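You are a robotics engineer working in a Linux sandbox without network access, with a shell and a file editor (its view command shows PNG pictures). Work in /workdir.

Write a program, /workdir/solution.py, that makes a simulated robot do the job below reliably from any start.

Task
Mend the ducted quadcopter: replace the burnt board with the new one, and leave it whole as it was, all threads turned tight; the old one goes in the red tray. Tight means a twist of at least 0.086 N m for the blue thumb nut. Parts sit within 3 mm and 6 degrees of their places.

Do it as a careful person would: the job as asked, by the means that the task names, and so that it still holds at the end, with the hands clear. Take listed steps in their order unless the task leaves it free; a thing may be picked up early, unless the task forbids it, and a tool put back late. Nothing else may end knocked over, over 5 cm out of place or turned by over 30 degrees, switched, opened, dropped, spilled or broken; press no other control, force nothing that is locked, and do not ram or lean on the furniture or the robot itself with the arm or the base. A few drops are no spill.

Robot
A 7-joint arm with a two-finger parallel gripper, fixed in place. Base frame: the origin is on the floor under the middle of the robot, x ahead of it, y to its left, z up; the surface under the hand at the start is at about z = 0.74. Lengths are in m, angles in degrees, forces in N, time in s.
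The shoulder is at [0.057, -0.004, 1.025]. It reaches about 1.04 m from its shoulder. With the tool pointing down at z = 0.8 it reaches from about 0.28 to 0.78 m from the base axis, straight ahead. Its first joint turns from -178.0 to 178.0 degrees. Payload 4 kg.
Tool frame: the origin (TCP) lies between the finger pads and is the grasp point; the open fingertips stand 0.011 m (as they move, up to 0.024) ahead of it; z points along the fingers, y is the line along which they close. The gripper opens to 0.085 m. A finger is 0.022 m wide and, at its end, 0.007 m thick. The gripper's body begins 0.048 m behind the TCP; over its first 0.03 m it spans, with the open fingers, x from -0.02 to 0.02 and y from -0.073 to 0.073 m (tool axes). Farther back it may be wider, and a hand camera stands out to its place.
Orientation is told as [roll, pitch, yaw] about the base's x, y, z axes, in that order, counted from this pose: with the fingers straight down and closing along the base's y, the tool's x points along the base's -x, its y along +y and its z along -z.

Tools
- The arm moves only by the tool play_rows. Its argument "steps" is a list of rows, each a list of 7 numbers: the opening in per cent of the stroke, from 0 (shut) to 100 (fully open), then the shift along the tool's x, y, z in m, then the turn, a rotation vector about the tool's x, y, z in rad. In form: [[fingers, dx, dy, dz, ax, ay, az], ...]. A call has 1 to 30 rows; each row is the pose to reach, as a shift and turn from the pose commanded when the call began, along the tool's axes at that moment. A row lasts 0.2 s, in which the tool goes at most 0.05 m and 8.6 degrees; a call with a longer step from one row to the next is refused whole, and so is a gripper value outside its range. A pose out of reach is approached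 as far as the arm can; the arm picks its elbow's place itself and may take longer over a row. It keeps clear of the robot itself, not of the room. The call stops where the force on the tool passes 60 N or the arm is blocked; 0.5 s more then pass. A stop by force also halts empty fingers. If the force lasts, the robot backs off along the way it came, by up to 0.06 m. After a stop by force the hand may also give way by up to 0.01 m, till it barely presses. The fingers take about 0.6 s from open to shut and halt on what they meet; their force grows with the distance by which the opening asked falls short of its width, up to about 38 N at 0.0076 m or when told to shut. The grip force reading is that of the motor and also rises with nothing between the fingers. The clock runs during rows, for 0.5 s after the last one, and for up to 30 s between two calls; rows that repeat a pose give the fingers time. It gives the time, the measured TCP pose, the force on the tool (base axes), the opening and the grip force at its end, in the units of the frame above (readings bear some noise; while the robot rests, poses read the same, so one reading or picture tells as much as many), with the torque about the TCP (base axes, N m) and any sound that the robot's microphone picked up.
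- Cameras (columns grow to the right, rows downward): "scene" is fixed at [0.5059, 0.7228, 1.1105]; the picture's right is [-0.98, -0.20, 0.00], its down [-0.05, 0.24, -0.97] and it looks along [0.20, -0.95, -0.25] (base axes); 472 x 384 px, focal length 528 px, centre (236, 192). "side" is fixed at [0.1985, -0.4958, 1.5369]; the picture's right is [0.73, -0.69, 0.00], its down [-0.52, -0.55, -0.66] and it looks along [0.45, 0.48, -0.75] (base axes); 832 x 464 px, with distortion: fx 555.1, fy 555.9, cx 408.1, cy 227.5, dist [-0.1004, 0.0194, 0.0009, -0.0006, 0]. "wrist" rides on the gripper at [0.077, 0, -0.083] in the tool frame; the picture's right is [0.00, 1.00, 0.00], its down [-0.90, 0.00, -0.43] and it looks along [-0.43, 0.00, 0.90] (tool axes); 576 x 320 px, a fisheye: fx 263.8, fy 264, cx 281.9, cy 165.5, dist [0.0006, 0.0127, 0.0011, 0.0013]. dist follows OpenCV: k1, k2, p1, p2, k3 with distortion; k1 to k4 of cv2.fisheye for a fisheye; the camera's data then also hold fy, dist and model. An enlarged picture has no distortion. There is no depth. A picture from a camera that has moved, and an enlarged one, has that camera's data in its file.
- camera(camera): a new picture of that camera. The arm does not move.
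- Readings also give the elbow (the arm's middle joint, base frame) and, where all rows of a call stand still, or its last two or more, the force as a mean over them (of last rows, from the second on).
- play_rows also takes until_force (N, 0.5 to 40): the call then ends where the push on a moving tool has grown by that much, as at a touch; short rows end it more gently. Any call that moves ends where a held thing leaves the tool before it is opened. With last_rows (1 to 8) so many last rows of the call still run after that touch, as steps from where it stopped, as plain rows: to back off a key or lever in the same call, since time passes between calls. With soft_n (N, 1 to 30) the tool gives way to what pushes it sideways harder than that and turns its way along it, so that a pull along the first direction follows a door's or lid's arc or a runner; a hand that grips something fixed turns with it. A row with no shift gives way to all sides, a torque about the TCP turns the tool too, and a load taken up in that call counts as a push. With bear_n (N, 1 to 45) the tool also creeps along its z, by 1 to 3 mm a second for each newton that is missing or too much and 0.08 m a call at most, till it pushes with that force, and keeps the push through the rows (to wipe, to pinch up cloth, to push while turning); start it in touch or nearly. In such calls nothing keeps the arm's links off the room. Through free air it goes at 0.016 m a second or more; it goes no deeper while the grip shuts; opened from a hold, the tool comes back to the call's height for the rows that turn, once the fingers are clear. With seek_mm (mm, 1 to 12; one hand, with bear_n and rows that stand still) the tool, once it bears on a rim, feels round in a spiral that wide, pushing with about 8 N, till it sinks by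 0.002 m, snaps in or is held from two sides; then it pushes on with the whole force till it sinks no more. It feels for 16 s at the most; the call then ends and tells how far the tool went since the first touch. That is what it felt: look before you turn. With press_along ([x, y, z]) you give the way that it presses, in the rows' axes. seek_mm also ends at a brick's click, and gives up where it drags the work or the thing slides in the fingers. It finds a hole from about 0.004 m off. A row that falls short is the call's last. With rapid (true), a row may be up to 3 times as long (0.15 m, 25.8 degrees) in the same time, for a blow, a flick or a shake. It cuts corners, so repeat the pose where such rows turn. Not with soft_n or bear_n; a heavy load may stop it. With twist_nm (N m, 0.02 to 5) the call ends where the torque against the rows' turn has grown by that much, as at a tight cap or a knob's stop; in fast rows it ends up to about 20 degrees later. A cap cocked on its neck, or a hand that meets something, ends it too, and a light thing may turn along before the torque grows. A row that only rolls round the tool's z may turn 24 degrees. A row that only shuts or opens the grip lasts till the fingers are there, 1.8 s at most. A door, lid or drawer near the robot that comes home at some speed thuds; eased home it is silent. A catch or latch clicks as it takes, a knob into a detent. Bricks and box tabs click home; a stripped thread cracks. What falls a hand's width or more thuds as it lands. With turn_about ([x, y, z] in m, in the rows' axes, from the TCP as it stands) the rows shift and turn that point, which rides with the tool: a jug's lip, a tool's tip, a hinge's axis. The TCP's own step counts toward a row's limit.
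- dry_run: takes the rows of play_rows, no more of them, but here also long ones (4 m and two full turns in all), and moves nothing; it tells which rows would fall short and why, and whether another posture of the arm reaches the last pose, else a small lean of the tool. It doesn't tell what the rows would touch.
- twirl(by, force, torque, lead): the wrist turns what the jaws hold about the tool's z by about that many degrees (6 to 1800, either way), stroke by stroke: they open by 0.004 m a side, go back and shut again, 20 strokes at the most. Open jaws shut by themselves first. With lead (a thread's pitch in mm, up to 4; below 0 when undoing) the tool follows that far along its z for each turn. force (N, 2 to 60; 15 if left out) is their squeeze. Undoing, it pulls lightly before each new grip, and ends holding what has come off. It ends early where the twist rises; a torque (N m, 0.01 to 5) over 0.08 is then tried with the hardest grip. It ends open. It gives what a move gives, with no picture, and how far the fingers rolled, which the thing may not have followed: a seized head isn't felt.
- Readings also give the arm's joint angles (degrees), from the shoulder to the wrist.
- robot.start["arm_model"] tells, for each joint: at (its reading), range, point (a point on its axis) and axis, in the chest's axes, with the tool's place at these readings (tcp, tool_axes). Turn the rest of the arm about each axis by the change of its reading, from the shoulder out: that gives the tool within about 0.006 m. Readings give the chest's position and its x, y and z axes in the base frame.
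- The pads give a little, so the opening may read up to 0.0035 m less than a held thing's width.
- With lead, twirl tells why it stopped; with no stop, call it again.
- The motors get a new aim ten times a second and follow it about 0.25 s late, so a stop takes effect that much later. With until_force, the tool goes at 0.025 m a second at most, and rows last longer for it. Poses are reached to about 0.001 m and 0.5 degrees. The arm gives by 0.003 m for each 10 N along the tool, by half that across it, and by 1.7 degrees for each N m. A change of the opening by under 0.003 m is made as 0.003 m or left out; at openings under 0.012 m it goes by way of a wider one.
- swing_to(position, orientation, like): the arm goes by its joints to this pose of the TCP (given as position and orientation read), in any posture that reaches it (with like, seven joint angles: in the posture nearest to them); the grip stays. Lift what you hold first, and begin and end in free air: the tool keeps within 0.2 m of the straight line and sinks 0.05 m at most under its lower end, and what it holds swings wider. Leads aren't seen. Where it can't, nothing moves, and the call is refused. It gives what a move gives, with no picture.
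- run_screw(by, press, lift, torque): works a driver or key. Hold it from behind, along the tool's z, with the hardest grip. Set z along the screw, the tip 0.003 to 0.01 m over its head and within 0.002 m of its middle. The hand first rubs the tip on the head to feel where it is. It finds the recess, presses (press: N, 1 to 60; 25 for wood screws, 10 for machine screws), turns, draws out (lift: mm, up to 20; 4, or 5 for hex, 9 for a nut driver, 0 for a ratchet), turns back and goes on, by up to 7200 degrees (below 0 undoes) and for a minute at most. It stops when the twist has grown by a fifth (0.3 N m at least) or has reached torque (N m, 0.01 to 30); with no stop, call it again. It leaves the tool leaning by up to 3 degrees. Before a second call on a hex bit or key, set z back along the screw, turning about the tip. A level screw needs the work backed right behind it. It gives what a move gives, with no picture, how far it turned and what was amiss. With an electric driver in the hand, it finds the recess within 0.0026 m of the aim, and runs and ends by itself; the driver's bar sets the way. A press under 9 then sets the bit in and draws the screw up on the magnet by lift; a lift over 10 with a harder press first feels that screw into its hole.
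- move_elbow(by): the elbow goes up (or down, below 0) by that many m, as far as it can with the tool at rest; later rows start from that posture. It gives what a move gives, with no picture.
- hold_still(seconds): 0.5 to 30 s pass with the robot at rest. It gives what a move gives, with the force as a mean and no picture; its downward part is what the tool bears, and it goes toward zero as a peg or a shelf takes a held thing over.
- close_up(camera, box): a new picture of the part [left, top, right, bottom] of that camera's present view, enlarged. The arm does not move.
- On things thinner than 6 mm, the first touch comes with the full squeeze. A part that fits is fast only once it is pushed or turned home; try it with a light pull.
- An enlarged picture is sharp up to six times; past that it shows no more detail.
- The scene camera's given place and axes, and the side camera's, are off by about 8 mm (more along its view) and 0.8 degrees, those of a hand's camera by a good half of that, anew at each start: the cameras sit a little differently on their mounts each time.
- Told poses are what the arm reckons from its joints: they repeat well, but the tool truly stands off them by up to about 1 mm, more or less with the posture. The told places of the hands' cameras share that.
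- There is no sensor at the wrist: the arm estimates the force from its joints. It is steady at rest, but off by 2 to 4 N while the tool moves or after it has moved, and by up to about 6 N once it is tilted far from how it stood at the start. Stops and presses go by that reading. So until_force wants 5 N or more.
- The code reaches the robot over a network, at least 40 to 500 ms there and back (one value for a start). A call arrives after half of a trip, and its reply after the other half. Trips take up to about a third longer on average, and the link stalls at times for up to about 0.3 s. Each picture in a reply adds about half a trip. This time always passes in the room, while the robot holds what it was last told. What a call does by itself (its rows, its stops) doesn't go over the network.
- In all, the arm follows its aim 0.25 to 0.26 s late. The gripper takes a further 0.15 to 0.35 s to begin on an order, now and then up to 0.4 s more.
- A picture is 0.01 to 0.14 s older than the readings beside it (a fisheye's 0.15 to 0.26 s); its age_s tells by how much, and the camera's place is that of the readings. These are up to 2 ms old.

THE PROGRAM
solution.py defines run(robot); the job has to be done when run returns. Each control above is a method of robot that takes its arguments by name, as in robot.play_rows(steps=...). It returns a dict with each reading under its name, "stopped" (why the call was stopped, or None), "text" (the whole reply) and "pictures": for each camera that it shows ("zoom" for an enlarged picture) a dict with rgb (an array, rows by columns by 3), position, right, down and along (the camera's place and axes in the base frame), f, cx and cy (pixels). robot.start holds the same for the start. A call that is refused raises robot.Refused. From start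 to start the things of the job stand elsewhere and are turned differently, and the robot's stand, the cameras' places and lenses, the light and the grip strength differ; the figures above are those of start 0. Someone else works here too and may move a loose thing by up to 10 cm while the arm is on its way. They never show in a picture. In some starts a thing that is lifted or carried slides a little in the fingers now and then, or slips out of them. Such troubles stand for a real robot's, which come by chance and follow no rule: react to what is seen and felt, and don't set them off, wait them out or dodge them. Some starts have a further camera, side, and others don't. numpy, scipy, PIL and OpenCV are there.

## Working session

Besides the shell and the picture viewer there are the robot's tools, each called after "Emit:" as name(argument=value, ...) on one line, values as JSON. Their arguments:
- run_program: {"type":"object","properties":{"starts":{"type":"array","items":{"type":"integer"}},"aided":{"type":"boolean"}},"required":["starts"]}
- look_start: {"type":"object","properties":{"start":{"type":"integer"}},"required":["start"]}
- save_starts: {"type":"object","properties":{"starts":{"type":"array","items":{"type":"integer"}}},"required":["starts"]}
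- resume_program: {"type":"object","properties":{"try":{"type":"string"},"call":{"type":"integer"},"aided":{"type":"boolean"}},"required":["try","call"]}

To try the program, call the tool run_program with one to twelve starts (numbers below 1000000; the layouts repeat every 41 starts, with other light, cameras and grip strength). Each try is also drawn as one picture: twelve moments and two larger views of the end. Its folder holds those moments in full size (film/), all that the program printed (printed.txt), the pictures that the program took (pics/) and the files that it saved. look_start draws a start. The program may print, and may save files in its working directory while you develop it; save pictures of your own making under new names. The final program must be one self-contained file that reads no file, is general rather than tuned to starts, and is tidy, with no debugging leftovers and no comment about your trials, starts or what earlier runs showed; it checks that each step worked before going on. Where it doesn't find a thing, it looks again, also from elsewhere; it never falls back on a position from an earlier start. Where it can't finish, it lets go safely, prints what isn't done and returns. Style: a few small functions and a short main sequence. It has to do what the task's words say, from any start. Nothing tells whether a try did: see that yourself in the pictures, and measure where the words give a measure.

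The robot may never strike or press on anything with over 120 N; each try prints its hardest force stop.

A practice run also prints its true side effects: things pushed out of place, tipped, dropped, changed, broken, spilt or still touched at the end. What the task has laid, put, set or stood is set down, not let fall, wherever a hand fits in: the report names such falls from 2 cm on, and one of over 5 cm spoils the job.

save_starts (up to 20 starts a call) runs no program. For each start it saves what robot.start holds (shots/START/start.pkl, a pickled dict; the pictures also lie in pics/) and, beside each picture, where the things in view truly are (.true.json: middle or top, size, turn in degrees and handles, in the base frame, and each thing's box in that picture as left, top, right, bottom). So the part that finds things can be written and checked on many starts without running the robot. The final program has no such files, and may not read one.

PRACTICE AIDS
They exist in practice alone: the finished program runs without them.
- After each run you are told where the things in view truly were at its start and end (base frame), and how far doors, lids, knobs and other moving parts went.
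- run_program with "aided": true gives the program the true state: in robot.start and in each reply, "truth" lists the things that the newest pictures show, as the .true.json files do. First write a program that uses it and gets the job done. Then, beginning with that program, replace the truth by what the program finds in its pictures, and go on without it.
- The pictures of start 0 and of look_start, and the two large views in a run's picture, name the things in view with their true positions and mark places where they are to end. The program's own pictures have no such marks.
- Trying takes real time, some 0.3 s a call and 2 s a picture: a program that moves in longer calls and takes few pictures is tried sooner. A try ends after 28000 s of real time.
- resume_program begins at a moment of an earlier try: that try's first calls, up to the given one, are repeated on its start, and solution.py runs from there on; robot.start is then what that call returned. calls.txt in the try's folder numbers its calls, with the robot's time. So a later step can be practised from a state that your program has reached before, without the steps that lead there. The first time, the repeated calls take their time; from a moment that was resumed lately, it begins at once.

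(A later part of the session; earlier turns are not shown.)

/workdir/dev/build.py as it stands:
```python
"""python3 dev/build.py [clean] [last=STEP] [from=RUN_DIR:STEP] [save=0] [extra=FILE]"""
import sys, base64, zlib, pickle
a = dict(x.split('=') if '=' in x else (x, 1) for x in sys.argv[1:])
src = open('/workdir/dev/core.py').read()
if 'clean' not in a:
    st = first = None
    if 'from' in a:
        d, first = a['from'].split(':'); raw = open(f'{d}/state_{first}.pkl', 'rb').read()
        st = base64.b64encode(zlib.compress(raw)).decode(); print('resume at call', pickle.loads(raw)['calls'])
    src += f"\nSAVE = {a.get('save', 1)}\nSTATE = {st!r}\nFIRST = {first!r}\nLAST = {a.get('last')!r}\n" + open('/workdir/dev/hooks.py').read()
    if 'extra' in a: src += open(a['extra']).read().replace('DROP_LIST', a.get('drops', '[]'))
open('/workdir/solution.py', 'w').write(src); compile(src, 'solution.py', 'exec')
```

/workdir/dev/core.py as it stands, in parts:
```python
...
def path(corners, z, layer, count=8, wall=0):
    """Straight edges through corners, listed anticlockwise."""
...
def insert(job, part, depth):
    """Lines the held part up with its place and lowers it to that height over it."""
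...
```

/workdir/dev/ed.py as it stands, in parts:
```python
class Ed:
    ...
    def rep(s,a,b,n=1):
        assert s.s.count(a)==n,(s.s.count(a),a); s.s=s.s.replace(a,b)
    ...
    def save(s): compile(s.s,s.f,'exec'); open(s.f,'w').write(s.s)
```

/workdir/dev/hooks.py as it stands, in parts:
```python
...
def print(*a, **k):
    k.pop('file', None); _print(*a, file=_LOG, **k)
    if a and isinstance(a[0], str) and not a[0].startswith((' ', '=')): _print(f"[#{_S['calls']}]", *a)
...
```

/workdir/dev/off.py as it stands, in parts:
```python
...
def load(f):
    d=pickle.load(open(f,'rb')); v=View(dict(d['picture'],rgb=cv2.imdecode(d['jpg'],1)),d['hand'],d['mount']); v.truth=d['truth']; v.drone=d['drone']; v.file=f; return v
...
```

```bash
cd /workdir; cat dev/hooks.py; cat dev/show.py; cat dev/off.py; ls runs/022_start7 | head -20; python3 dev/show.py runs/022_start7 85 110 | cut -c1-200
```

```text
# ================= development hooks =================
import pickle as _pk, time as _tm, traceback as _tb
from PIL import Image as _Im
_LOG = open('log.txt', 'w', buffering=1); _print = print
def print(*a, **k):
    k.pop('file', None); _print(*a, file=_LOG, **k)
    if a and isinstance(a[0], str) and not a[0].startswith((' ', '=')): _print(f"[#{_S['calls']}]", *a)
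np.set_printoptions(precision=2, suppress=True, linewidth=170)
_S = dict(n=0, calls=0, truth=None, job=None, views=[], clock=0)
def _rel(T):
    j = _S['job']
    return numbers(T if j is None or j.drone is None else inv(j.drone) @ T)
class _Proxy:
    def __init__(s, r): s.r = r; s.start = r.start; s.Refused = r.Refused
    def __getattr__(s, name):
        def f(**k):
            r = getattr(s.r, name)(**k); _S['calls'] += 1
            if r.get('truth'): _S['truth'] = r['truth']
            if 'position' in r:
                H = pose(*1000 * np.array(r['position']), *r['orientation']) @ pose(yaw=180)
                ex = {a: b for a, b in k.items() if a not in ('steps', 'position', 'orientation', 'like')}
                if 'steps' in k: ex['n'] = len(k['steps']); ex['g'] = round(k['steps'][0][0] * .85)
                print(f"  #{_S['calls']} t{r['clock']:.0f} {name} {ex} -> {_rel(H)} F{r['force']} w{r['grip_width']*1000:.1f} g{r['gripper_force']:.0f} j7 {r['joint angles'][6]:.0f}")
                known = ('clock','position','orientation','force','wrist_torque','grip_width','gripper_force','joint','elbow','chest','mean force')
                for l in r['text'].split('\n'):
                    if l and not l.startswith(known): print('      >', l[:200])
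            else:
                _S['n'] = _S['calls']
            return r
        return f
_View_init = View.__init__
def _vi(s, picture, hand, mount):
    _View_init(s, picture, hand, mount); s.n = _S['n']
    if SAVE: _pk.dump(dict(picture={k: v for k, v in picture.items() if k != 'rgb'}, jpg=cv2.imencode('.png', picture['rgb'])[1], hand=hand, mount=mount, truth=_S['truth'], drone=None if _S['job'] is None else _S['job'].drone), open(f'v{s.n:03d}.pkl', 'wb'))
View.__init__ = _vi
_fit = fit
def fit(view, shape, guess, *a):
    T, q = _fit(view, shape, guess, *a)
    found, misses = view.edges(shape, T, 0.6); m = misses(T)
    print(f"    fit v{view.n} n{len(shape.points)} q{q:.2f} {[round(float(found[shape.groups==g].mean()),2) for g in sorted(set(shape.groups))]} res{np.median(abs(m)) if len(m) else 0:.3f} at {_rel(T)} moved {numbers(inv(guess) @ T)}")
    if SAVE and q >= getattr(view, 'best', 0):
        view.best = q; im = view.lens['rgb'].copy()
        for p, o in zip(view.pixels(shape.silhouette(T, view.camera[:3, 3])[0]), found):
            if abs(p).max() < 5000: cv2.circle(im, (int(round(p[0])), int(round(p[1]))), 1, (0, 255, 0) if o else (255, 0, 255), -1)
        _Im.fromarray(im).save(f'o{view.n:03d}.jpg', quality=88)
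    return T, q
_recognise = recognise
def recognise(view, part, *a, **k):
    ok = _recognise(view, part, *a, **k)
    t = [t for t in _S['truth'] or [] if t['name'].endswith(part.name)]
    print(f"   {part.name} {'seen' if ok else 'NOT seen'} rest{part.fallen}", numbers(part.pose) if ok else '', {k: t[0].get(k) for k in ('centre', 'top', 'yaw', 'tilt', 'foot_top_z') if k in t[0]} if t else '')
    return ok
_check_grip = check_grip
def check_grip(job, part):
    b = part.held; ok = _check_grip(job, part); print('   held', numbers(part.held), 'was', numbers(b), '' if ok else 'NOT seen'); return ok
_calibrate = calibrate
def calibrate(job):
    m = job.arm.mount; _calibrate(job); print('   mount change', numbers(inv(m) @ job.arm.mount), 'drone', numbers(job.drone))
_choose = choose_grasp
def choose_grasp(job, part, ways, sh):
    t, g = _choose(job, part, ways, sh); h = part.pose @ g
    print('   grasp', part.name, numbers(g), 'clear %.1f reach %.1f twist %.0f' % (clearance(job, part, placed(h, hand_points(part.width + 8))), spare_reach(job.aloft(h)), twist(h)))
    return t, g
_Job_init = Job.__init__
def _ji(s, robot):
    _Job_init(s, robot); _S['job'] = s
    if STATE:
        import base64, zlib
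        st = _pk.loads(zlib.decompress(base64.b64decode(STATE))); s.arm.mount = st['mount']; s.drone = st['drone']; s.bare = st['bare']; s.arm.opening = st['opening']; _S['calls'] = st['calls']
        for k, v in st['parts'].items(): getattr(s, k).pose = v
        s.arm.lens = dict(st['lens'], rgb=np.zeros((320, 576, 3), np.uint8))
Job.__init__ = _ji
_persist = persist
def persist(job, step):
    print('=====', step.__name__, 'after call', _S['calls'], 'cpu %.0f' % _tm.process_time())
    _pk.dump(dict(mount=job.arm.mount, drone=job.drone, bare=job.bare, opening=job.arm.opening, calls=_S['calls'], lens={k: v for k, v in job.arm.lens.items() if k != 'rgb'},
                  parts={k: getattr(job, k).pose for k in ('old', 'new', 'canopy', 'nut', 'tray')}), open(f'state_{step.__name__}.pkl', 'wb'))
    return _persist(job, step)
_run = run
def run(robot):
    names = [s.__name__ for s in STEPS]
    STEPS[:] = STEPS[names.index(FIRST) if FIRST else 0: names.index(LAST) + 1 if LAST else None]
    p = _Proxy(robot)
    if STATE and 'wrist' not in robot.start.get('pictures', {}):
        p.start = dict(robot.start, pictures=dict(wrist=dict(position=[0, 0, 0], right=[1, 0, 0], down=[0, 1, 0], along=[0, 0, 1])))
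    try: _run(p)
    except Exception: print(_tb.format_exc())
import sys,re
d,a,b=sys.argv[1],int(sys.argv[2]),int(sys.argv[3]); keep=sys.argv[4] if len(sys.argv)>4 else 'msgh'
n=0
for l in open(f'/workdir/runs/{d}/log.txt'):
    m=re.match(r'  #(\d+)',l)
    if m: n=int(m[1])
    if not a<=n<=b: continue
    kind='m' if m or l.startswith('      >') else 'f' if l.startswith('    fit') else 'h' if l.startswith('   held') else 'g' if l.startswith('   grasp') else 's' if l.startswith('   ') else 't'
    if kind in keep+'t':
        l=re.sub(r'(\.\d)\d',r'\1',l); l=re.sub(r' +',' ',l).replace('play_rows ','').replace("'until_force': 7, ",'U ').replace("'",'').replace('[ ','[').replace(' ]',']')
        l=re.sub(r'\{centre.*?(yaw.*?tilt: \d+).*',r'\1',l); l=re.sub(r' F\[.*?\]','',l)
        print((f'{n}' if kind in 'sgh' and 'm' not in keep else '')+l.rstrip()[:130])
import sys, glob, pickle, json; sys.path.insert(0,'/workdir/dev')
from core import *
import core
from PIL import Image
np.set_printoptions(precision=2, suppress=True, linewidth=170)
def load(f):
    d=pickle.load(open(f,'rb')); v=View(dict(d['picture'],rgb=cv2.imdecode(d['jpg'],1)),d['hand'],d['mount']); v.truth=d['truth']; v.drone=d['drone']; v.file=f; return v
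def loadpng(f):
    d=json.load(open(f[:-4]+'.json')); d['rgb']=np.array(Image.open(f).convert('RGB'))
    T=pose(*1000*np.array(d['position'])); T[:3,:3]=Rotation.from_matrix(np.c_[d['right'],d['down'],d['along']]).as_matrix()
    v=View(d,T,np.eye(4)); v.file=f; return v
def overlay(v,shape,T,name=None,k=2,reach=0.6):
    im=cv2.resize(v.lens['rgb'],None,fx=k,fy=k); found,_=v.edges(shape,T,reach)
    for p,o in zip(v.pixels(shape.silhouette(T,v.camera[:3,3])[0]),found):
        if abs(p).max()<5000: cv2.circle(im,tuple(int(round(x)) for x in (p+.5)*k-.5),2,(0,255,0) if o else (255,0,255),-1)
    if name: Image.fromarray(im).save(name)
    return im
class FakeRobot:
    start=pickle.load(open('/workdir/shots/0/start.pkl','rb'))
def mid(v,dz=0):
    z=v.drone[2,3]-STAND+dz; h,w=v.rgb.shape[:2]; d=v.camera[:3,:3]@np.array([(w/2-v.lens['cx'])/v.lens['f'],(h/2-v.lens['cy'])/v.lens['f'],1]); p=v.camera[:3,3]+d*(z-v.camera[2,3])/d[2]
    return pose(*p,yaw=bearing(pose(*p)))
def crop(v,shape,T,r=16,size=250):
    im=overlay(v,shape,T,k=2); p=v.pixels(T[None,:3,3]+[0,0,9])[0]*2; s=int(2*r*v.lens['f']/norm(T[:3,3]-v.camera[:3,3]))
    im=cv2.copyMakeBorder(im,s,s,s,s,cv2.BORDER_CONSTANT); x,y=np.clip(p,0,[im.shape[1]-2*s,im.shape[0]-2*s]).astype(int)
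    return cv2.resize(im[y:y+2*s,x:x+2*s],(size,size),interpolation=cv2.INTER_AREA)
calls.txt
film
film.png
log.txt
o004.jpg
o005.jpg
o007.jpg
o009.jpg
o011.jpg
o013.jpg
o022.jpg
o024.jpg
o030.jpg
o040.jpg
o045.jpg
o051.jpg
o053.jpg
o058.jpg
o062.jpg
o068.jpgTraceback (most recent call last):
  File "/workdir/dev/show.py", line 4, in <module>
    for l in open(f'/workdir/runs/{d}/log.txt'):
             ~~~~^^^^^^^^^^^^^^^^^^^^^^^^^^^^^^
FileNotFoundError: [Errno 2] No such file or directory: '/workdir/runs/runs/022_start7/log.txt'
```

```bash
cd /workdir; python3 dev/show.py 022_start7 84 112 | cut -c1-140; ls runs/022_start7/v*.pkl | tail -n +20 | head -30 | xargs -n1 basename | tr '\n' ' '; ls runs/022_start7/film
```

```text
 #86 t357 {n: 13, g: 48} -> [-6.4 126.7 68.5 0. 0. -84.5] w48.0 g0 j7 -88
 #87 t359 {n: 4, g: 48} -> [-6.7 127.3 68.6 -0.1 0.2 -84.3] w48.0 g0 j7 -88
 new board seen rest0 [604.1 155.5 739.6 0. 0. -84.0] yaw: -174.0, tilt: 0
 #89 t362 {U n: 13, g: 48} -> [-6.3 127.5 5.7 -0.1 0.1 -84.3] w48.0 g0 j7 -87
 new board seen rest0 [604.2 155.8 739.5 0. 0. -84.0] yaw: -174.0, tilt: 0
 #91 t364 {U n: 4, g: 48} -> [-5.8 127.5 -11.6 -0.1 0.2 -84.3] w48.0 g0 j7 -86
 #92 t366 {U n: 6, g: 48} -> [-6.0 128.3 -23.1 -0.1 -0.3 -83.8] w48.0 g0 j7 -86
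 #93 t368 {n: 4, g: 0} -> [-6.0 128.3 -23.0 -0.1 -0.3 -83.8] w40.2 g30 j7 -86
 #94 t372 {n: 13, g: 0} -> [-6.6 128.5 27.0 -0.1 -0.3 -83.8] w40.2 g31 j7 -87
 held [7.5 -0.2 -23.9 0.1 0.2 -0.3] was [7.2 -0.2 -23.9 0.1 0.3 -0.3]
 #96 t373 {n: 2, g: 0} -> [-6.9 128.6 67.9 0.1 -0.3 -83.8] w40.2 g30 j7 -88
 #97 t375 {n: 12, g: 0} -> [-3.5 83.2 68.1 0.1 -0.3 -54.1] w0.0 g22 j7 -58
 > heard: thud
 > stopped in row 5: the held thing left the tool; the commanded pose is now the measured one
fit_new_board: the part slipped out of the fingers
 #98 t377 {n: 4, g: 8} -> [-3.5 83.1 68.3 -0. -0.3 -54.1] w8.2 g0 j7 -58
 #99 t378 {n: 1, g: 8} -> [-3.5 83.1 68.3 -0. -0.3 -54.1] w8.2 g0 j7 -58
 grasp new board [-0. -14. 23.5 0. 0. 90.] clear -12.7 reach 168.5 twist 26
 #100 t381 {n: 12, g: 8} -> [-10.6 68.9 67.7 -0.1 0. 35.6] w8.2 g0 j7 19
 #101 t383 {n: 4, g: 48} -> [-10.7 69.2 67.7 -0.1 0. 35.6] w48.0 g0 j7 19
 new board NOT seen rest0 yaw: 39.0, tilt: 90
 new board NOT seen rest0 yaw: 39.0, tilt: 90
 new board NOT seen rest0 yaw: 39.0, tilt: 90
 new board NOT seen rest0 yaw: 39.0, tilt: 90
 new board NOT seen rest0 yaw: 39.0, tilt: 90
 #108 t389 {n: 7, g: 48} -> [-11.8 -1.7 252.7 0.3 -15.1 2.9] w48.0 g0 j7 -1
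 new board NOT seen rest0 yaw: 39.0, tilt: 90
 new board NOT seen rest0 yaw: 39.0, tilt: 90
 new board NOT seen rest0 yaw: 39.0, tilt: 90
 new board NOT seen rest0 yaw: 39.0, tilt: 90
v068.pkl v070.pkl v075.pkl v078.pkl v080.pkl v084.pkl v085.pkl v088.pkl v090.pkl v095.pkl v102.pkl v103.pkl v104.pkl v105.pkl v106.pkl v107.pkl v109.pkl v110.pkl v111.pkl v112.pkl v113.pkl v115.pkl v116.pkl v117.pkl v119.pkl v120.pkl v121.pkl v123.pkl v124.pkl v125.pkl 00_0s.png
01_20s.png
02_42s.png
03_125s.png
04_277s.png
05_325s.png
06_364s.png
07_431s.png
08_503s.png
09_591s.png
10_696s.png
11_795s.png
```

```bash
cd /workdir; cat dev/mont.py; cat > /tmp/a.py <<'E'
import sys; sys.path.insert(0,'/workdir/dev')
from off import *
ims=[]
for n in (102,103,109,110):
    v=load(f'/workdir/runs/022_start7/v{n:03d}.pkl'); im=v.lens['rgb']; ims.append(cv2.resize(im,(576,int(576*im.shape[0]/im.shape[1]))))
H=max(i.shape[0] for i in ims)
ims=[cv2.copyMakeBorder(i,0,H-i.shape[0],0,0,cv2.BORDER_CONSTANT) for i in ims]
Image.fromarray(np.vstack([np.hstack(ims[:2]),np.hstack(ims[2:])])).save('/tmp/a.png')
E
python3 /tmp/a.py
```

```text
import sys, numpy as np
from PIL import Image, ImageDraw
def mont(files, out, cols=3, size=576):
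    ims=[]
    for f in files:
        im=Image.open(f).convert('RGB'); s=size/max(im.size); im=im.resize((int(im.size[0]*s),int(im.size[1]*s)),Image.LANCZOS)
        ImageDraw.Draw(im).text((4,4),'/'.join(f.split('/')[-3:]).replace('/pics',''),fill=(0,255,0)); ims.append(im)
    h=max(i.size[1] for i in ims); rows=(len(ims)+cols-1)//cols
    g=Image.new('RGB',(cols*size,rows*h))
    for k,i in enumerate(ims): g.paste(i,((k%cols)*size,(k//cols)*h))
    g.save(out)
if __name__=='__main__':
    mont(sys.argv[4:], sys.argv[1], int(sys.argv[2]), int(sys.argv[3]))
```

View /tmp/a.png

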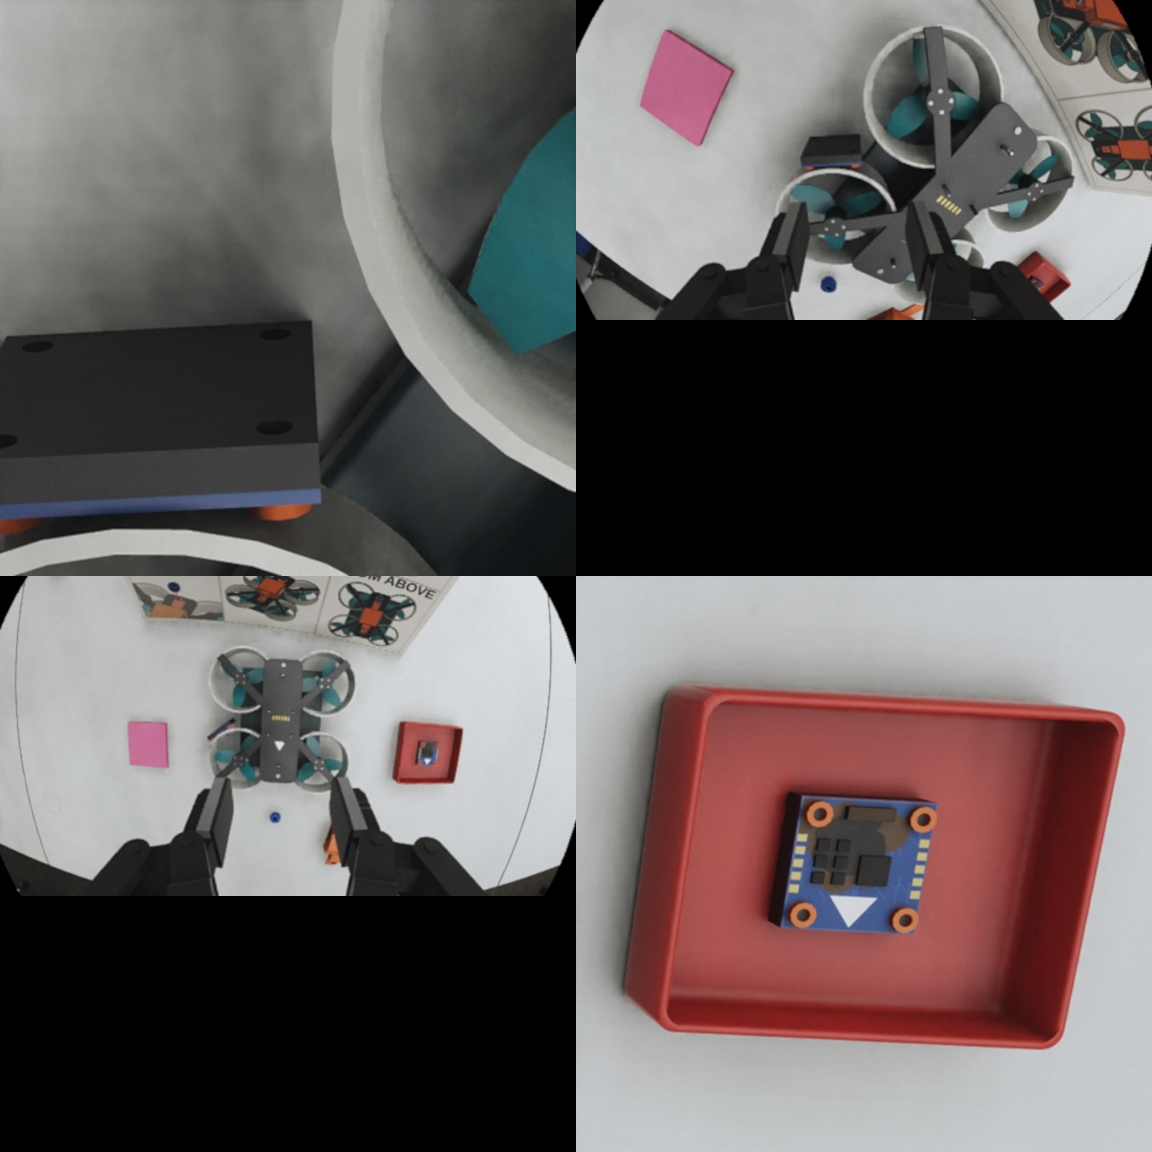

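```bash
cd /workdir; python3 dev/show.py 022_start19 150 235 | cut -c1-120
```

```text
 #151 t414 {n: 2, g: 0} -> [-195.3 -111.0 68.2 -0.2 -0.1 -10.2] w50.3 g35 j7 3
 #152 t416 {n: 8, g: 0} -> [1.6 -1.1 68.6 0. -0.3 0.0] w50.3 g35 j7 -3
 #153 t418 {n: 4, g: 0} -> [0.3 -0.5 43.9 -0.5 -0.3 0.5] w50.3 g35 j7 -3
 held [-0.0 0. -24.2 0.4 0.2 -0.2] was [-0.5 0.4 -24.8 0.4 0.1 -0.3]
 #156 t420 {n: 3, g: 0} -> [-0.3 0.6 38.5 -0.7 0.2 -0.0] w50.3 g35 j7 -4
 #157 t424 {U n: 17, g: 0} -> [0.2 0.2 23.2 -0.4 -0.2 -0.0] w50.3 g35 j7 -4
 #158 t426 {n: 4, g: 59} -> [0.0 0.2 23.2 -0.4 -0.2 -0.0] w58.3 g0 j7 -4
 #159 t427 {n: 3, g: 59} -> [-0.8 1.0 66.8 -0.4 -0.4 0.5] w58.3 g0 j7 -3
 canopy seen rest0 [609.7 35.3 786.4 0. 0. -0.4] yaw: -90.0, tilt: 0
===== tighten_nut after call 161 cpu 13
 grasp nut [0. 0. 26.5 0. 0. 0.] clear 28.5 reach 317.8 twist 0
 #162 t429 {n: 1, g: 59} -> [0.1 0.9 67.4 -0.4 -0.4 0.1] w58.3 g0 j7 -3
 #163 t430 {n: 6, g: 59} -> [-158.9 7.4 69.3 0.1 -0.1 5.0] w58.3 g0 j7 -2
 #164 t432 {n: 4, g: 26} -> [-158.3 7.5 68.4 0. 0. 5.0] w25.6 g0 j7 -2
 nut seen rest0 [451.0 42.3 739.1 0. 0. 5.4] yaw: 118.0, tilt: 0
 #166 t436 {U n: 13, g: 26} -> [-159.0 7.3 6.2 0. 0.1 5.5] w25.6 g0 j7 -2
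 nut seen rest0 [450.1 42.0 738.5 0. 0. 5.4] yaw: 118.0, tilt: 0
 #168 t437 {U n: 4, g: 26} -> [-159.2 6.3 -10.6 0. 0.1 5.5] w25.6 g0 j7 -2
 #169 t439 {U n: 7, g: 26} -> [-158.7 7.6 -22.7 0. 0.1 5.0] w25.6 g0 j7 -2
 #170 t442 {U n: 13, g: 26} -> [-158.8 6.1 -21.9 -0.3 0. 95.2] w25.6 g0 j7 59
 #171 t444 {n: 4, g: 0} -> [-158.8 6.2 -21.9 -0.3 0. 95.2] w16.3 g34 j7 59
 #172 t446 {n: 4, g: 26} -> [-158.9 6.2 -21.9 -0.3 0. 95.2] w25.6 g0 j7 59
 #173 t449 {U n: 12, g: 26} -> [-158.8 7.4 -22.5 0.2 -0.1 5.3] w25.6 g0 j7 -2
 #174 t450 {n: 4, g: 0} -> [-158.7 7.4 -22.5 0.2 -0.1 5.4] w16.3 g35 j7 -2
 #175 t453 {n: 12, g: 0} -> [-158.8 7.3 23.2 0.2 -0.1 5.4] w16.3 g35 j7 -2
 held [-0.5 0.0 -25.8 -0.1 0.0 -0.1] was [-0.1 -0.5 -26.7 -0.2 0.1 -0.1]
 #177 t455 {n: 2, g: 0} -> [-158.5 7.3 68.2 0.2 -0.1 5.4] w16.3 g35 j7 -1
 #178 t457 {n: 8, g: 0} -> [62.3 -0.8 66.5 -0. 0.2 0.0] w15.6 g28 j7 -3
 #179 t458 {n: 3, g: 0} -> [62.2 0.4 45.1 0.2 -0.3 0.1] w15.6 g28 j7 -3
 held [-0.5 0.0 -25.8 -0.1 0.0 -0.1] was [-0.5 0.0 -25.8 -0.1 0.0 -0.1] NOT seen
tighten_nut: the nut does not go into its place
 #181 t459 {n: 1, g: 0} -> [62.2 0.6 68.1 0.2 -0.2 0.1] w15.6 g28 j7 -3
 #182 t461 {n: 8, g: 0} -> [-161.6 0.8 67.8 0. -0.1 4.4] w15.6 g28 j7 -2
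 #183 t465 {U n: 16, g: 0} -> [-161.6 0.5 -9.4 0.5 0.2 4.9] w15.6 g28 j7 -1
 held [-0.5 0.0 -25.8 -0.1 0.0 -0.1] was [-0.5 0.0 -25.8 -0.1 0.0 -0.1] NOT seen
 #185 t468 {U n: 12, g: 0} -> [-161.8 0.9 -24.8 0.3 -0.2 4.5] w15.6 g28 j7 -1
 > stopped in row 12: the force on the tool changed by as much as was asked; the commanded pose now lies on the rows lin
 #186 t470 {n: 4, g: 26} -> [-161.5 1.0 -24.0 0.3 -0.2 4.5] w25.3 g0 j7 -1
 #187 t472 {n: 7, g: 26} -> [-162.6 0.1 67.4 0.3 -0.3 4.5] w25.3 g0 j7 -1
 #188 t474 {n: 4, g: 33} -> [-162.5 0.1 67.2 0.3 -0.3 4.5] w33.3 g0 j7 -1
 #189 t475 {n: 1, g: 33} -> [-162.5 0.3 68.2 0.3 -0.3 4.5] w33.3 g0 j7 -1
 grasp nut [0. 0. 25.7 0. 0. 0.] clear 29.1 reach 321.5 twist -0
 #190 t476 {n: 4, g: 26} -> [-162.5 0.3 68.3 0.3 -0.3 4.5] w25.3 g0 j7 -1
 nut seen rest0 [446.0 38.6 739.2 0. 0. 4.5] yaw: 117.0, tilt: 0
 #192 t480 {U n: 13, g: 26} -> [-163.1 3.4 5.7 -0.2 -0.3 4.5] w25.3 g0 j7 -2
 nut seen rest0 [446.1 38.4 739.2 0. 0. 4.5] yaw: 117.0, tilt: 0
 #194 t481 {U n: 4, g: 26} -> [-163.4 3.6 -11.3 -0. 0.3 4.2] w25.3 g0 j7 -2
 #195 t483 {U n: 6, g: 26} -> [-163.5 3.6 -22.1 0.1 -0.1 4.2] w25.3 g0 j7 -2
 #196 t486 {U n: 13, g: 26} -> [-162.9 3.9 -22.9 -0.2 0.1 94.9] w25.3 g0 j7 58
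 #197 t488 {n: 4, g: 0} -> [-162.8 3.3 -22.9 -0.2 0.2 94.9] w16.3 g34 j7 58
 #198 t490 {n: 4, g: 26} -> [-162.8 3.3 -22.8 -0.2 0.2 94.9] w25.6 g0 j7 58
 #199 t493 {U n: 13, g: 26} -> [-162.5 3.6 -23.0 0.3 0. 3.9] w25.6 g0 j7 -2
 #200 t494 {n: 4, g: 0} -> [-162.4 3.6 -22.9 0.3 0. 4.4] w16.3 g35 j7 -2
 #201 t498 {n: 12, g: 0} -> [-162.4 3.9 21.9 0.2 0.4 4.4] w16.3 g35 j7 -2
 held [-0.3 0.0 -25.5 -0.2 -0.0 0.0] was [-0.3 -0.3 -25.6 -0.3 0. 0.0]
 #203 t499 {n: 2, g: 0} -> [-163.1 3.5 68.7 0.2 0.4 4.4] w16.3 g23 j7 -2
 #204 t501 {n: 8, g: 0} -> [63.6 -1.8 68.1 0.1 0. -0.3] w15.6 g28 j7 -3
 #205 t502 {n: 3, g: 0} -> [61.8 0.5 44.2 0.1 0. 0.1] w15.6 g28 j7 -3
 held [-0.3 0.0 -25.5 -0.2 -0.0 0.0] was [-0.3 0.0 -25.5 -0.2 -0.0 0.0] NOT seen
tighten_nut: the nut does not go into its place
 #207 t503 {n: 1, g: 0} -> [62.0 0.2 68.2 0.1 0. 0.1] w15.6 g28 j7 -3
 #208 t505 {n: 8, g: 0} -> [-162.0 1.0 68.4 0.3 -0.1 4.4] w15.6 g29 j7 -1
 #209 t509 {U n: 16, g: 0} -> [-161.5 1.1 -9.9 0.3 0.1 4.4] w15.6 g28 j7 -2
 held [-0.3 0.0 -25.5 -0.2 -0.0 0.0] was [-0.3 0.0 -25.5 -0.2 -0.0 0.0] NOT seen
 #211 t512 {U n: 12, g: 0} -> [-161.9 0.8 -24.9 0.3 0.1 4.4] w15.6 g28 j7 -2
 > stopped in row 12: the force on the tool changed by as much as was asked; the commanded pose now lies on the rows lin
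 #212 t514 {n: 4, g: 26} -> [-161.8 1.2 -23.9 0.3 0. 4.4] w25.3 g0 j7 -2
 #213 t516 {n: 7, g: 26} -> [-161.8 -0.0 67.2 0.3 0. 4.4] w25.3 g0 j7 -1
 #214 t518 {n: 4, g: 33} -> [-161.9 0.0 67.2 0.3 0. 4.4] w33.3 g0 j7 -1
 #215 t518 {n: 1, g: 33} -> [-161.9 0.0 67.2 0.3 0. 4.4] w33.3 g0 j7 -1
 grasp nut [0. 0. 25.7 0. 0. 0.] clear 29.1 reach 321.6 twist -0
 #216 t520 {n: 4, g: 26} -> [-161.8 -0.2 68.2 0.3 0. 4.4] w25.3 g0 j7 -1
 nut seen rest0 [447.3 34.9 739.2 0. 0. 4.5] yaw: 116.0, tilt: 0
 #218 t523 {U n: 13, g: 26} -> [-161.7 0.1 5.3 0.3 0. 4.4] w25.3 g0 j7 -2
 nut seen rest0 [447.4 35.0 738.6 0. 0. 4.5] yaw: 116.0, tilt: 0
 #220 t525 {U n: 4, g: 26} -> [-162.3 0.3 -10.8 -0.2 -0.1 4.8] w25.3 g0 j7 -2
 #221 t527 {U n: 7, g: 26} -> [-161.9 0.3 -23.3 0.1 0.1 4.4] w25.3 g0 j7 -2
 #222 t530 {U n: 13, g: 26} -> [-161.4 -0.5 -23.9 -0.1 -0.1 94.5] w25.3 g0 j7 59
 #223 t532 {n: 4, g: 0} -> [-162.1 -0.9 -23.3 -0.1 0. 94.4] w16.3 g34 j7 59
 #224 t534 {n: 4, g: 26} -> [-162.1 -0.9 -23.2 -0.1 0. 94.4] w25.6 g0 j7 59
 #225 t536 {U n: 12, g: 26} -> [-161.9 0.8 -23.6 0.1 0.4 4.5] w25.6 g0 j7 -2
 #226 t538 {n: 4, g: 0} -> [-161.2 -0.0 -23.5 0.2 -0.1 4.6] w16.3 g34 j7 -2
 #227 t541 {n: 12, g: 0} -> [-161.4 0.1 22.5 0.1 0.3 4.6] w16.3 g35 j7 -2
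 held [-0.9 0.1 -25.1 -0.2 0.0 -0.1] was [-0.9 -0. -25.6 -0.2 0.1 -0.1]
 #229 t542 {n: 2, g: 0} -> [-161.8 -0.0 68.2 0.1 0. 4.6] w16.3 g35 j7 -1
 #230 t544 {n: 8, g: 0} -> [63.3 -0.2 66.3 0.3 0. -0.0] w16.3 g35 j7 -3
 #231 t546 {n: 3, g: 0} -> [62.5 -0.4 43.7 0.3 0. -0.0] w16.3 g34 j7 -3
 held [-0.6 0.1 -24.7 -0.2 0.1 -0.1] was [-0.9 0.1 -25.1 -0.2 0.0 -0.1]
 #234 t547 {n: 4, g: 0} -> [62.6 -0.6 39.8 -0.1 -0.2 0.3] w16.3 g35 j7 -3
 #235 t550 {U n: 9, g: 0} -> [62.5 -0.3 32.3 0.3 0. 0.3] w16.3 g35 j7 -3
```

```bash
cd /workdir; cat dev/ed.py; cat > /tmp/e.py <<'E'
import sys; sys.path.insert(0,'/workdir/dev')
from ed import Ed
e=Ed()
e.rep("if self.holding and self.width < 5:", "if self.holding and (self.width < 5 or 'left the tool' in self.stopped):")
e.save()
E
python3 /tmp/e.py; python3 dev/build.py clean; grep -n "left the tool" solution.py
```

```text
class Ed:
    def __init__(s,f='/workdir/dev/core.py'): s.f=f; s.s=open(f).read()
    def rep(s,a,b,n=1):
        assert s.s.count(a)==n,(s.s.count(a),a); s.s=s.s.replace(a,b)
    def cut(s,start,end,new):
        i=s.s.index(start); j=s.s.index(end,i) if end else len(s.s); s.s=s.s[:i]+new+s.s[j:]
    def save(s): compile(s.s,s.f,'exec'); open(s.f,'w').write(s.s)
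419:            if self.holding and (self.width < 5 or 'left the tool' in self.stopped):
```

Emit:
run_program(starts=[41,42,43,45,46,49,51,52,53,54,55,56])

```text
start 41: the program ran to its end; ended at 656 s after 172 calls; force stops 0; side effects: none; picture: runs/023_start41/film.png
truly, at the start (base frame, m): new board middle [0.686, 0.071, 0.744], turned 150.0 degrees; orange canopy middle [0.663, -0.065, 0.802], turned -90.0 degrees; blue thumb nut middle [0.722, -0.065, 0.797], turned -90.0 degrees; red tray top [0.62, -0.315, 0.743], turned -90.0 degrees; antistatic pad middle [0.61, 0.155, 0.744], turned -90.0 degrees
truly, at the end (base frame, m): new board middle [0.66, -0.065, 0.791], turned -90.0 degrees; orange canopy middle [0.664, -0.065, 0.802], turned -91.0 degrees; blue thumb nut middle [0.722, -0.065, 0.797], turned -99.0 degrees; burnt board middle [0.62, -0.314, 0.748], turned -89.0 degrees; red tray top [0.62, -0.315, 0.743], turned -90.0 degrees; antistatic pad middle [0.61, 0.155, 0.744], turned -90.0 degrees; red tray middle [0.62, -0.315, 0.752], turned -90.0 degrees
The quadcopter is mended.

start 42: the program ran to its end; ended at 648 s after 168 calls; force stops 0; side effects: none; picture: runs/023_start42/film.png
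truly, at the start (base frame, m): new board middle [0.668, 0.173, 0.744], turned 16.0 degrees; orange canopy middle [0.663, 0.035, 0.802], turned -90.0 degrees; blue thumb nut middle [0.722, 0.035, 0.797], turned -90.0 degrees; red tray top [0.62, -0.215, 0.743], turned -90.0 degrees; red tray middle [0.62, -0.215, 0.752], turned -90.0 degrees
truly, at the end (base frame, m): new board middle [0.66, 0.035, 0.791], turned -90.0 degrees; orange canopy middle [0.663, 0.035, 0.802], turned -90.0 degrees; blue thumb nut middle [0.722, 0.035, 0.797], turned -91.0 degrees; burnt board middle [0.618, -0.216, 0.748], turned -90.0 degrees; red tray top [0.62, -0.215, 0.743], turned -90.0 degrees; antistatic pad middle [0.61, 0.255, 0.744], turned -90.0 degrees; red tray middle [0.62, -0.215, 0.752], turned -90.0 degrees
The quadcopter is mended.

start 43: the program ran to its end; ended at 675 s after 172 calls; force stops 0; side effects: none; picture: runs/023_start43/film.png
truly, at the start (base frame, m): new board middle [0.604, 0.169, 0.744], turned 60.0 degrees; orange canopy middle [0.663, 0.035, 0.802], turned -90.0 degrees; blue thumb nut middle [0.722, 0.035, 0.797], turned -90.0 degrees; red tray top [0.62, -0.215, 0.743], turned -90.0 degrees; red tray middle [0.62, -0.215, 0.752], turned -90.0 degrees
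truly, at the end (base frame, m): new board middle [0.66, 0.035, 0.791], turned -90.0 degrees; orange canopy middle [0.663, 0.035, 0.802], turned -90.0 degrees; blue thumb nut middle [0.722, 0.035, 0.797], turned -107.0 degrees; burnt board middle [0.619, -0.214, 0.748], turned -90.0 degrees; red tray top [0.62, -0.215, 0.743], turned -90.0 degrees; antistatic pad middle [0.61, 0.255, 0.744], turned -90.0 degrees; red tray middle [0.62, -0.215, 0.752], turned -90.0 degrees
The quadcopter is mended.

start 45: the program ran to its end; ended at 704 s after 184 calls; force stops 0; side effects: none; picture: runs/023_start45/film.png
truly, at the start (base frame, m): new board middle [0.402, 0.322, 0.744], turned -142.0 degrees; orange canopy middle [0.613, 0.235, 0.802], turned -90.0 degrees; blue thumb nut middle [0.672, 0.235, 0.797], turned -90.0 degrees; red tray top [0.57, -0.015, 0.743], turned -90.0 degrees; red tray middle [0.57, -0.015, 0.752], turned -90.0 degrees
truly, at the end (base frame, m): new board middle [0.611, 0.236, 0.791], turned -90.0 degrees; orange canopy middle [0.613, 0.234, 0.802], turned -90.0 degrees; blue thumb nut middle [0.672, 0.235, 0.797], turned 74.0 degrees; burnt board middle [0.57, -0.015, 0.748], turned -90.0 degrees; red tray top [0.57, -0.015, 0.743], turned -90.0 degrees; red tray middle [0.57, -0.015, 0.752], turned -90.0 degrees; antistatic pad middle [0.56, 0.455, 0.744], turned -90.0 degrees
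The quadcopter is mended.

start 46: the program ran to its end; ended at 697 s after 200 calls; force stops 0; side effects: none; picture: runs/023_start46/film.png
truly, at the start (base frame, m): new board middle [0.727, 0.192, 0.744], turned 152.0 degrees; orange canopy middle [0.663, -0.015, 0.802], turned -90.0 degrees; blue thumb nut middle [0.722, -0.015, 0.797], turned -90.0 degrees; red tray top [0.62, -0.265, 0.743], turned -90.0 degrees; red tray middle [0.62, -0.265, 0.752], turned -90.0 degrees
truly, at the end (base frame, m): new board middle [0.66, -0.015, 0.791], turned -90.0 degrees; orange canopy middle [0.663, -0.015, 0.802], turned -90.0 degrees; blue thumb nut middle [0.722, -0.015, 0.797], turned -106.0 degrees; burnt board middle [0.624, -0.264, 0.748], turned -89.0 degrees; red tray top [0.62, -0.265, 0.743], turned -90.0 degrees; antistatic pad middle [0.61, 0.205, 0.744], turned -90.0 degrees; red tray middle [0.62, -0.265, 0.752], turned -90.0 degrees
The quadcopter is mended.

start 49: the program ran to its end; ended at 663 s after 167 calls; force stops 0; side effects: none; picture: runs/023_start49/film.png
truly, at the start (base frame, m): new board middle [0.675, 0.066, 0.744], turned 148.0 degrees; orange canopy middle [0.713, -0.065, 0.802], turned -90.0 degrees; blue thumb nut middle [0.772, -0.065, 0.797], turned -90.0 degrees; red tray top [0.67, -0.315, 0.743], turned -90.0 degrees; antistatic pad middle [0.66, 0.155, 0.744], turned -90.0 degrees
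truly, at the end (base frame, m): new board middle [0.711, -0.065, 0.791], turned -90.0 degrees; orange canopy middle [0.713, -0.064, 0.802], turned -90.0 degrees; blue thumb nut middle [0.772, -0.065, 0.797], turned -106.0 degrees; burnt board middle [0.67, -0.314, 0.748], turned -90.0 degrees; red tray top [0.67, -0.315, 0.743], turned -90.0 degrees; antistatic pad middle [0.66, 0.155, 0.744], turned -90.0 degrees; red tray middle [0.67, -0.315, 0.752], turned -90.0 degrees
The quadcopter is mended.

start 51: the program ran to its end; ended at 818 s after 428 calls; force stops 0; side effects: none; picture: runs/023_start51/film.png
truly, at the start (base frame, m): new board middle [0.576, 0.322, 0.744], turned 8.0 degrees; orange canopy middle [0.713, 0.085, 0.802], turned -90.0 degrees; blue thumb nut middle [0.772, 0.085, 0.797], turned -90.0 degrees; red tray top [0.67, -0.165, 0.743], turned -90.0 degrees; antistatic pad middle [0.66, 0.305, 0.744], turned -90.0 degrees
truly, at the end (base frame, m): new board middle [0.75, 0.255, 0.76], turned -68.0 degrees; orange canopy middle [0.506, 0.199, 0.755], turned -68.0 degrees; blue thumb nut middle [0.549, 0.084, 0.747], turned -92.0 degrees; burnt board middle [0.67, -0.165, 0.748], turned -90.0 degrees; red tray top [0.67, -0.165, 0.743], turned -90.0 degrees
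fit_new_board: the part slipped out of the fingers
fit_new_board: the new board is nowhere to be seen
fit_new_board: the new board is nowhere to be seen
fit_new_board: the new board is nowhere to be seen
fit_new_board: the new board is nowhere to be seen
fit_new_board: the new board is nowhere to be seen
fit_new_board: the new board is nowhere to be seen
fit_new_board: the new board is nowhere to be seen
Not done: fit_new_board, fit_canopy, tighten_nut

start 52: the program ran to its end; ended at 687 s after 180 calls; force stops 0; side effects: none; picture: runs/023_start52/film.png
truly, at the start (base frame, m): new board middle [0.771, 0.08, 0.744], turned 130.0 degrees; orange canopy middle [0.663, -0.065, 0.802], turned -90.0 degrees; blue thumb nut middle [0.722, -0.065, 0.797], turned -90.0 degrees; red tray top [0.62, -0.315, 0.743], turned -90.0 degrees; antistatic pad middle [0.61, 0.155, 0.744], turned -90.0 degrees
truly, at the end (base frame, m): new board middle [0.66, -0.065, 0.791], turned -90.0 degrees; orange canopy middle [0.663, -0.065, 0.802], turned -90.0 degrees; blue thumb nut middle [0.722, -0.065, 0.797], turned -93.0 degrees; burnt board middle [0.619, -0.314, 0.748], turned -89.0 degrees; red tray top [0.62, -0.315, 0.743], turned -90.0 degrees; antistatic pad middle [0.61, 0.155, 0.744], turned -90.0 degrees; red tray middle [0.62, -0.315, 0.752], turned -90.0 degrees
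The quadcopter is mended.

start 53: the program ran to its end; ended at 721 s after 188 calls; force stops 0; side effects: none; picture: runs/023_start53/film.png
truly, at the start (base frame, m): new board middle [0.566, -0.092, 0.744], turned 78.0 degrees; orange canopy middle [0.713, -0.065, 0.802], turned -90.0 degrees; blue thumb nut middle [0.772, -0.065, 0.797], turned -90.0 degrees; red tray top [0.67, -0.315, 0.743], turned -90.0 degrees; red tray middle [0.67, -0.315, 0.752], turned -90.0 degrees
truly, at the end (base frame, m): new board middle [0.711, -0.065, 0.791], turned -90.0 degrees; orange canopy middle [0.713, -0.064, 0.802], turned -90.0 degrees; blue thumb nut middle [0.772, -0.065, 0.797], turned -109.0 degrees; burnt board middle [0.669, -0.315, 0.748], turned -90.0 degrees; red tray top [0.67, -0.315, 0.743], turned -90.0 degrees; antistatic pad middle [0.66, 0.155, 0.744], turned -90.0 degrees; red tray middle [0.67, -0.315, 0.752], turned -90.0 degrees
The quadcopter is mended.

start 54: the program ran to its end; ended at 763 s after 228 calls; force stops 0; side effects: none; picture: runs/023_start54/film.png
truly, at the start (base frame, m): new board middle [0.459, 0.029, 0.744], turned 175.0 degrees; orange canopy middle [0.663, -0.065, 0.802], turned -90.0 degrees; blue thumb nut middle [0.722, -0.065, 0.797], turned -90.0 degrees; red tray top [0.62, -0.315, 0.743], turned -90.0 degrees; antistatic pad middle [0.61, 0.155, 0.744], turned -90.0 degrees
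truly, at the end (base frame, m): new board middle [0.66, -0.064, 0.791], turned -90.0 degrees; orange canopy middle [0.662, -0.065, 0.802], turned -90.0 degrees; blue thumb nut middle [0.722, -0.065, 0.797], turned -109.0 degrees; burnt board middle [0.619, -0.315, 0.748], turned -91.0 degrees; red tray top [0.62, -0.315, 0.743], turned -90.0 degrees; antistatic pad middle [0.61, 0.155, 0.744], turned -90.0 degrees; red tray middle [0.62, -0.315, 0.752], turned -90.0 degrees
fit_canopy: the part slipped out of the fingers
fit_canopy: the part slipped out of the fingers
The quadcopter is mended.

start 55: the program ran to its end; ended at 685 s after 187 calls; force stops 0; side effects: none; picture: runs/023_start55/film.png
truly, at the start (base frame, m): new board middle [0.748, 0.243, 0.744], turned 121.0 degrees; orange canopy middle [0.663, 0.085, 0.802], turned -90.0 degrees; blue thumb nut middle [0.722, 0.085, 0.797], turned -90.0 degrees; red tray top [0.62, -0.165, 0.743], turned -90.0 degrees; antistatic pad middle [0.61, 0.305, 0.744], turned -90.0 degrees
truly, at the end (base frame, m): new board middle [0.661, 0.085, 0.791], turned -90.0 degrees; orange canopy middle [0.663, 0.086, 0.802], turned -90.0 degrees; blue thumb nut middle [0.722, 0.085, 0.797], turned -108.0 degrees; burnt board middle [0.621, -0.165, 0.748], turned -90.0 degrees; red tray top [0.62, -0.165, 0.743], turned -90.0 degrees; red tray middle [0.62, -0.165, 0.752], turned -90.0 degrees; antistatic pad middle [0.61, 0.305, 0.744], turned -90.0 degrees
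The quadcopter is mended.

start 56: the program ran to its end; ended at 744 s after 173 calls; force stops 0; side effects: none; picture: runs/023_start56/film.png
truly, at the start (base frame, m): new board middle [0.564, 0.119, 0.744], turned 89.0 degrees; orange canopy middle [0.663, -0.015, 0.802], turned -90.0 degrees; blue thumb nut middle [0.722, -0.015, 0.797], turned -90.0 degrees; red tray top [0.62, -0.265, 0.743], turned -90.0 degrees; antistatic pad middle [0.61, 0.205, 0.744], turned -90.0 degrees
truly, at the end (base frame, m): new board middle [0.66, -0.015, 0.791], turned -90.0 degrees; orange canopy middle [0.664, -0.015, 0.802], turned -90.0 degrees; blue thumb nut middle [0.722, -0.015, 0.797], turned -91.0 degrees; burnt board middle [0.619, -0.265, 0.748], turned -91.0 degrees; red tray top [0.62, -0.265, 0.743], turned -90.0 degrees; antistatic pad middle [0.61, 0.205, 0.744], turned -90.0 degrees; red tray middle [0.62, -0.265, 0.752], turned -90.0 degrees; leaflet middle [0.861, -0.001, 0.873], turned -85.0 degrees
The quadcopter is mended.
```

```bash
cd /workdir; grep -n "left the tool\|thud" runs/023_start51/calls.txt | head; sed -n 78,106p runs/023_start51/calls.txt | cut -c1-170; ls runs/023_start51/pics | sed -n 25,50p | tr '\n' ' '
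```

```text
78 354.2 s play_rows
79 356.2 s play_rows
80 356.4 s close_up
81 357.0 s close_up
82 361.7 s play_rows
83 363.2 s play_rows
84 363.5 s close_up
85 367.1 s play_rows
86 367.4 s close_up
87 369.2 s play_rows
88 371.2 s play_rows
89 373.2 s play_rows
90 376.6 s play_rows
91 376.8 s close_up
92 378.2 s play_rows
93 380.9 s play_rows
94 382.9 s play_rows
95 383.9 s play_rows
96 384.9 s play_rows
97 386.8 s play_rows
98 387.1 s close_up
99 387.6 s camera
100 388.2 s close_up
101 388.9 s close_up
102 389.7 s close_up
103 390.4 s close_up
104 393.2 s play_rows
105 393.5 s camera
106 394.0 s close_up
028_wrist.json 028_wrist.png 029_zoom.json 029_zoom.png 031_wrist.json 031_wrist.png 036_zoom.json 036_zoom.png 048_zoom.json 048_zoom.png 052_zoom.json 052_zoom.png 059_zoom.json 059_zoom.png 061_zoom.json 061_zoom.png 067_zoom.json 067_zoom.png 071_zoom.json 071_zoom.png 078_zoom.json 078_zoom.png 080_zoom.json 080_zoom.png 085_zoom.json 085_zoom.png 
```

View /workdir/runs/023_start51/film.png

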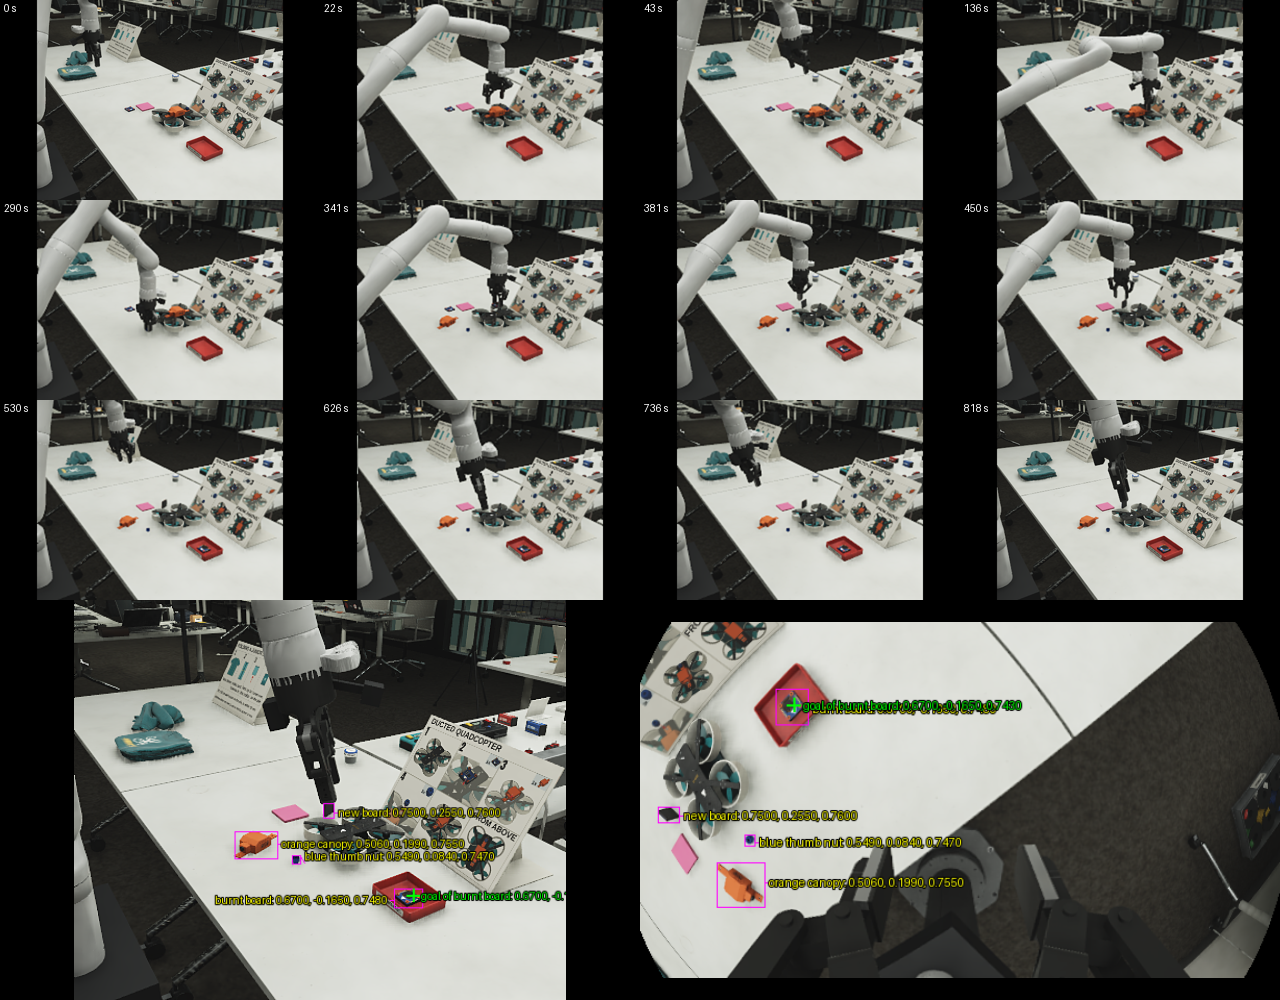

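```bash
cd /workdir; ls runs/023_start51/pics | grep png | sed -n 19,34p | tr '\n' ' '; P=runs/023_start51/pics; L=$(ls $P/*.png | sed -n 20,28p); python3 dev/mont.py /tmp/a.png 3 400 $L; for f in $L; do python3 -c "
import json,sys; d=json.load(open('${f%.png}.json')); print('$f'[-14:], d['position'])"; done
```

```text
059_zoom.png 061_zoom.png 067_zoom.png 071_zoom.png 078_zoom.png 080_zoom.png 085_zoom.png 089_zoom.png 091_zoom.png 095_zoom.png 096_zoom.png 100_zoom.png 102_zoom.png 107_zoom.png 115_zoom.png 116_wrist.png s/061_zoom.png [0.7863, 0.0859, 0.9261]
s/067_zoom.png [0.7863, 0.0842, 0.9096]
s/071_zoom.png [0.5746, 0.2265, 0.86]
s/078_zoom.png [0.7857, 0.0836, 0.9369]
s/080_zoom.png [0.7864, 0.0845, 0.9223]
s/085_zoom.png [0.7875, 0.0854, 0.909]
s/089_zoom.png [0.7463, -0.1642, 0.9378]
s/091_zoom.png [0.7467, -0.1657, 0.8603]
s/095_zoom.png [0.7467, -0.1651, 0.9373]
```

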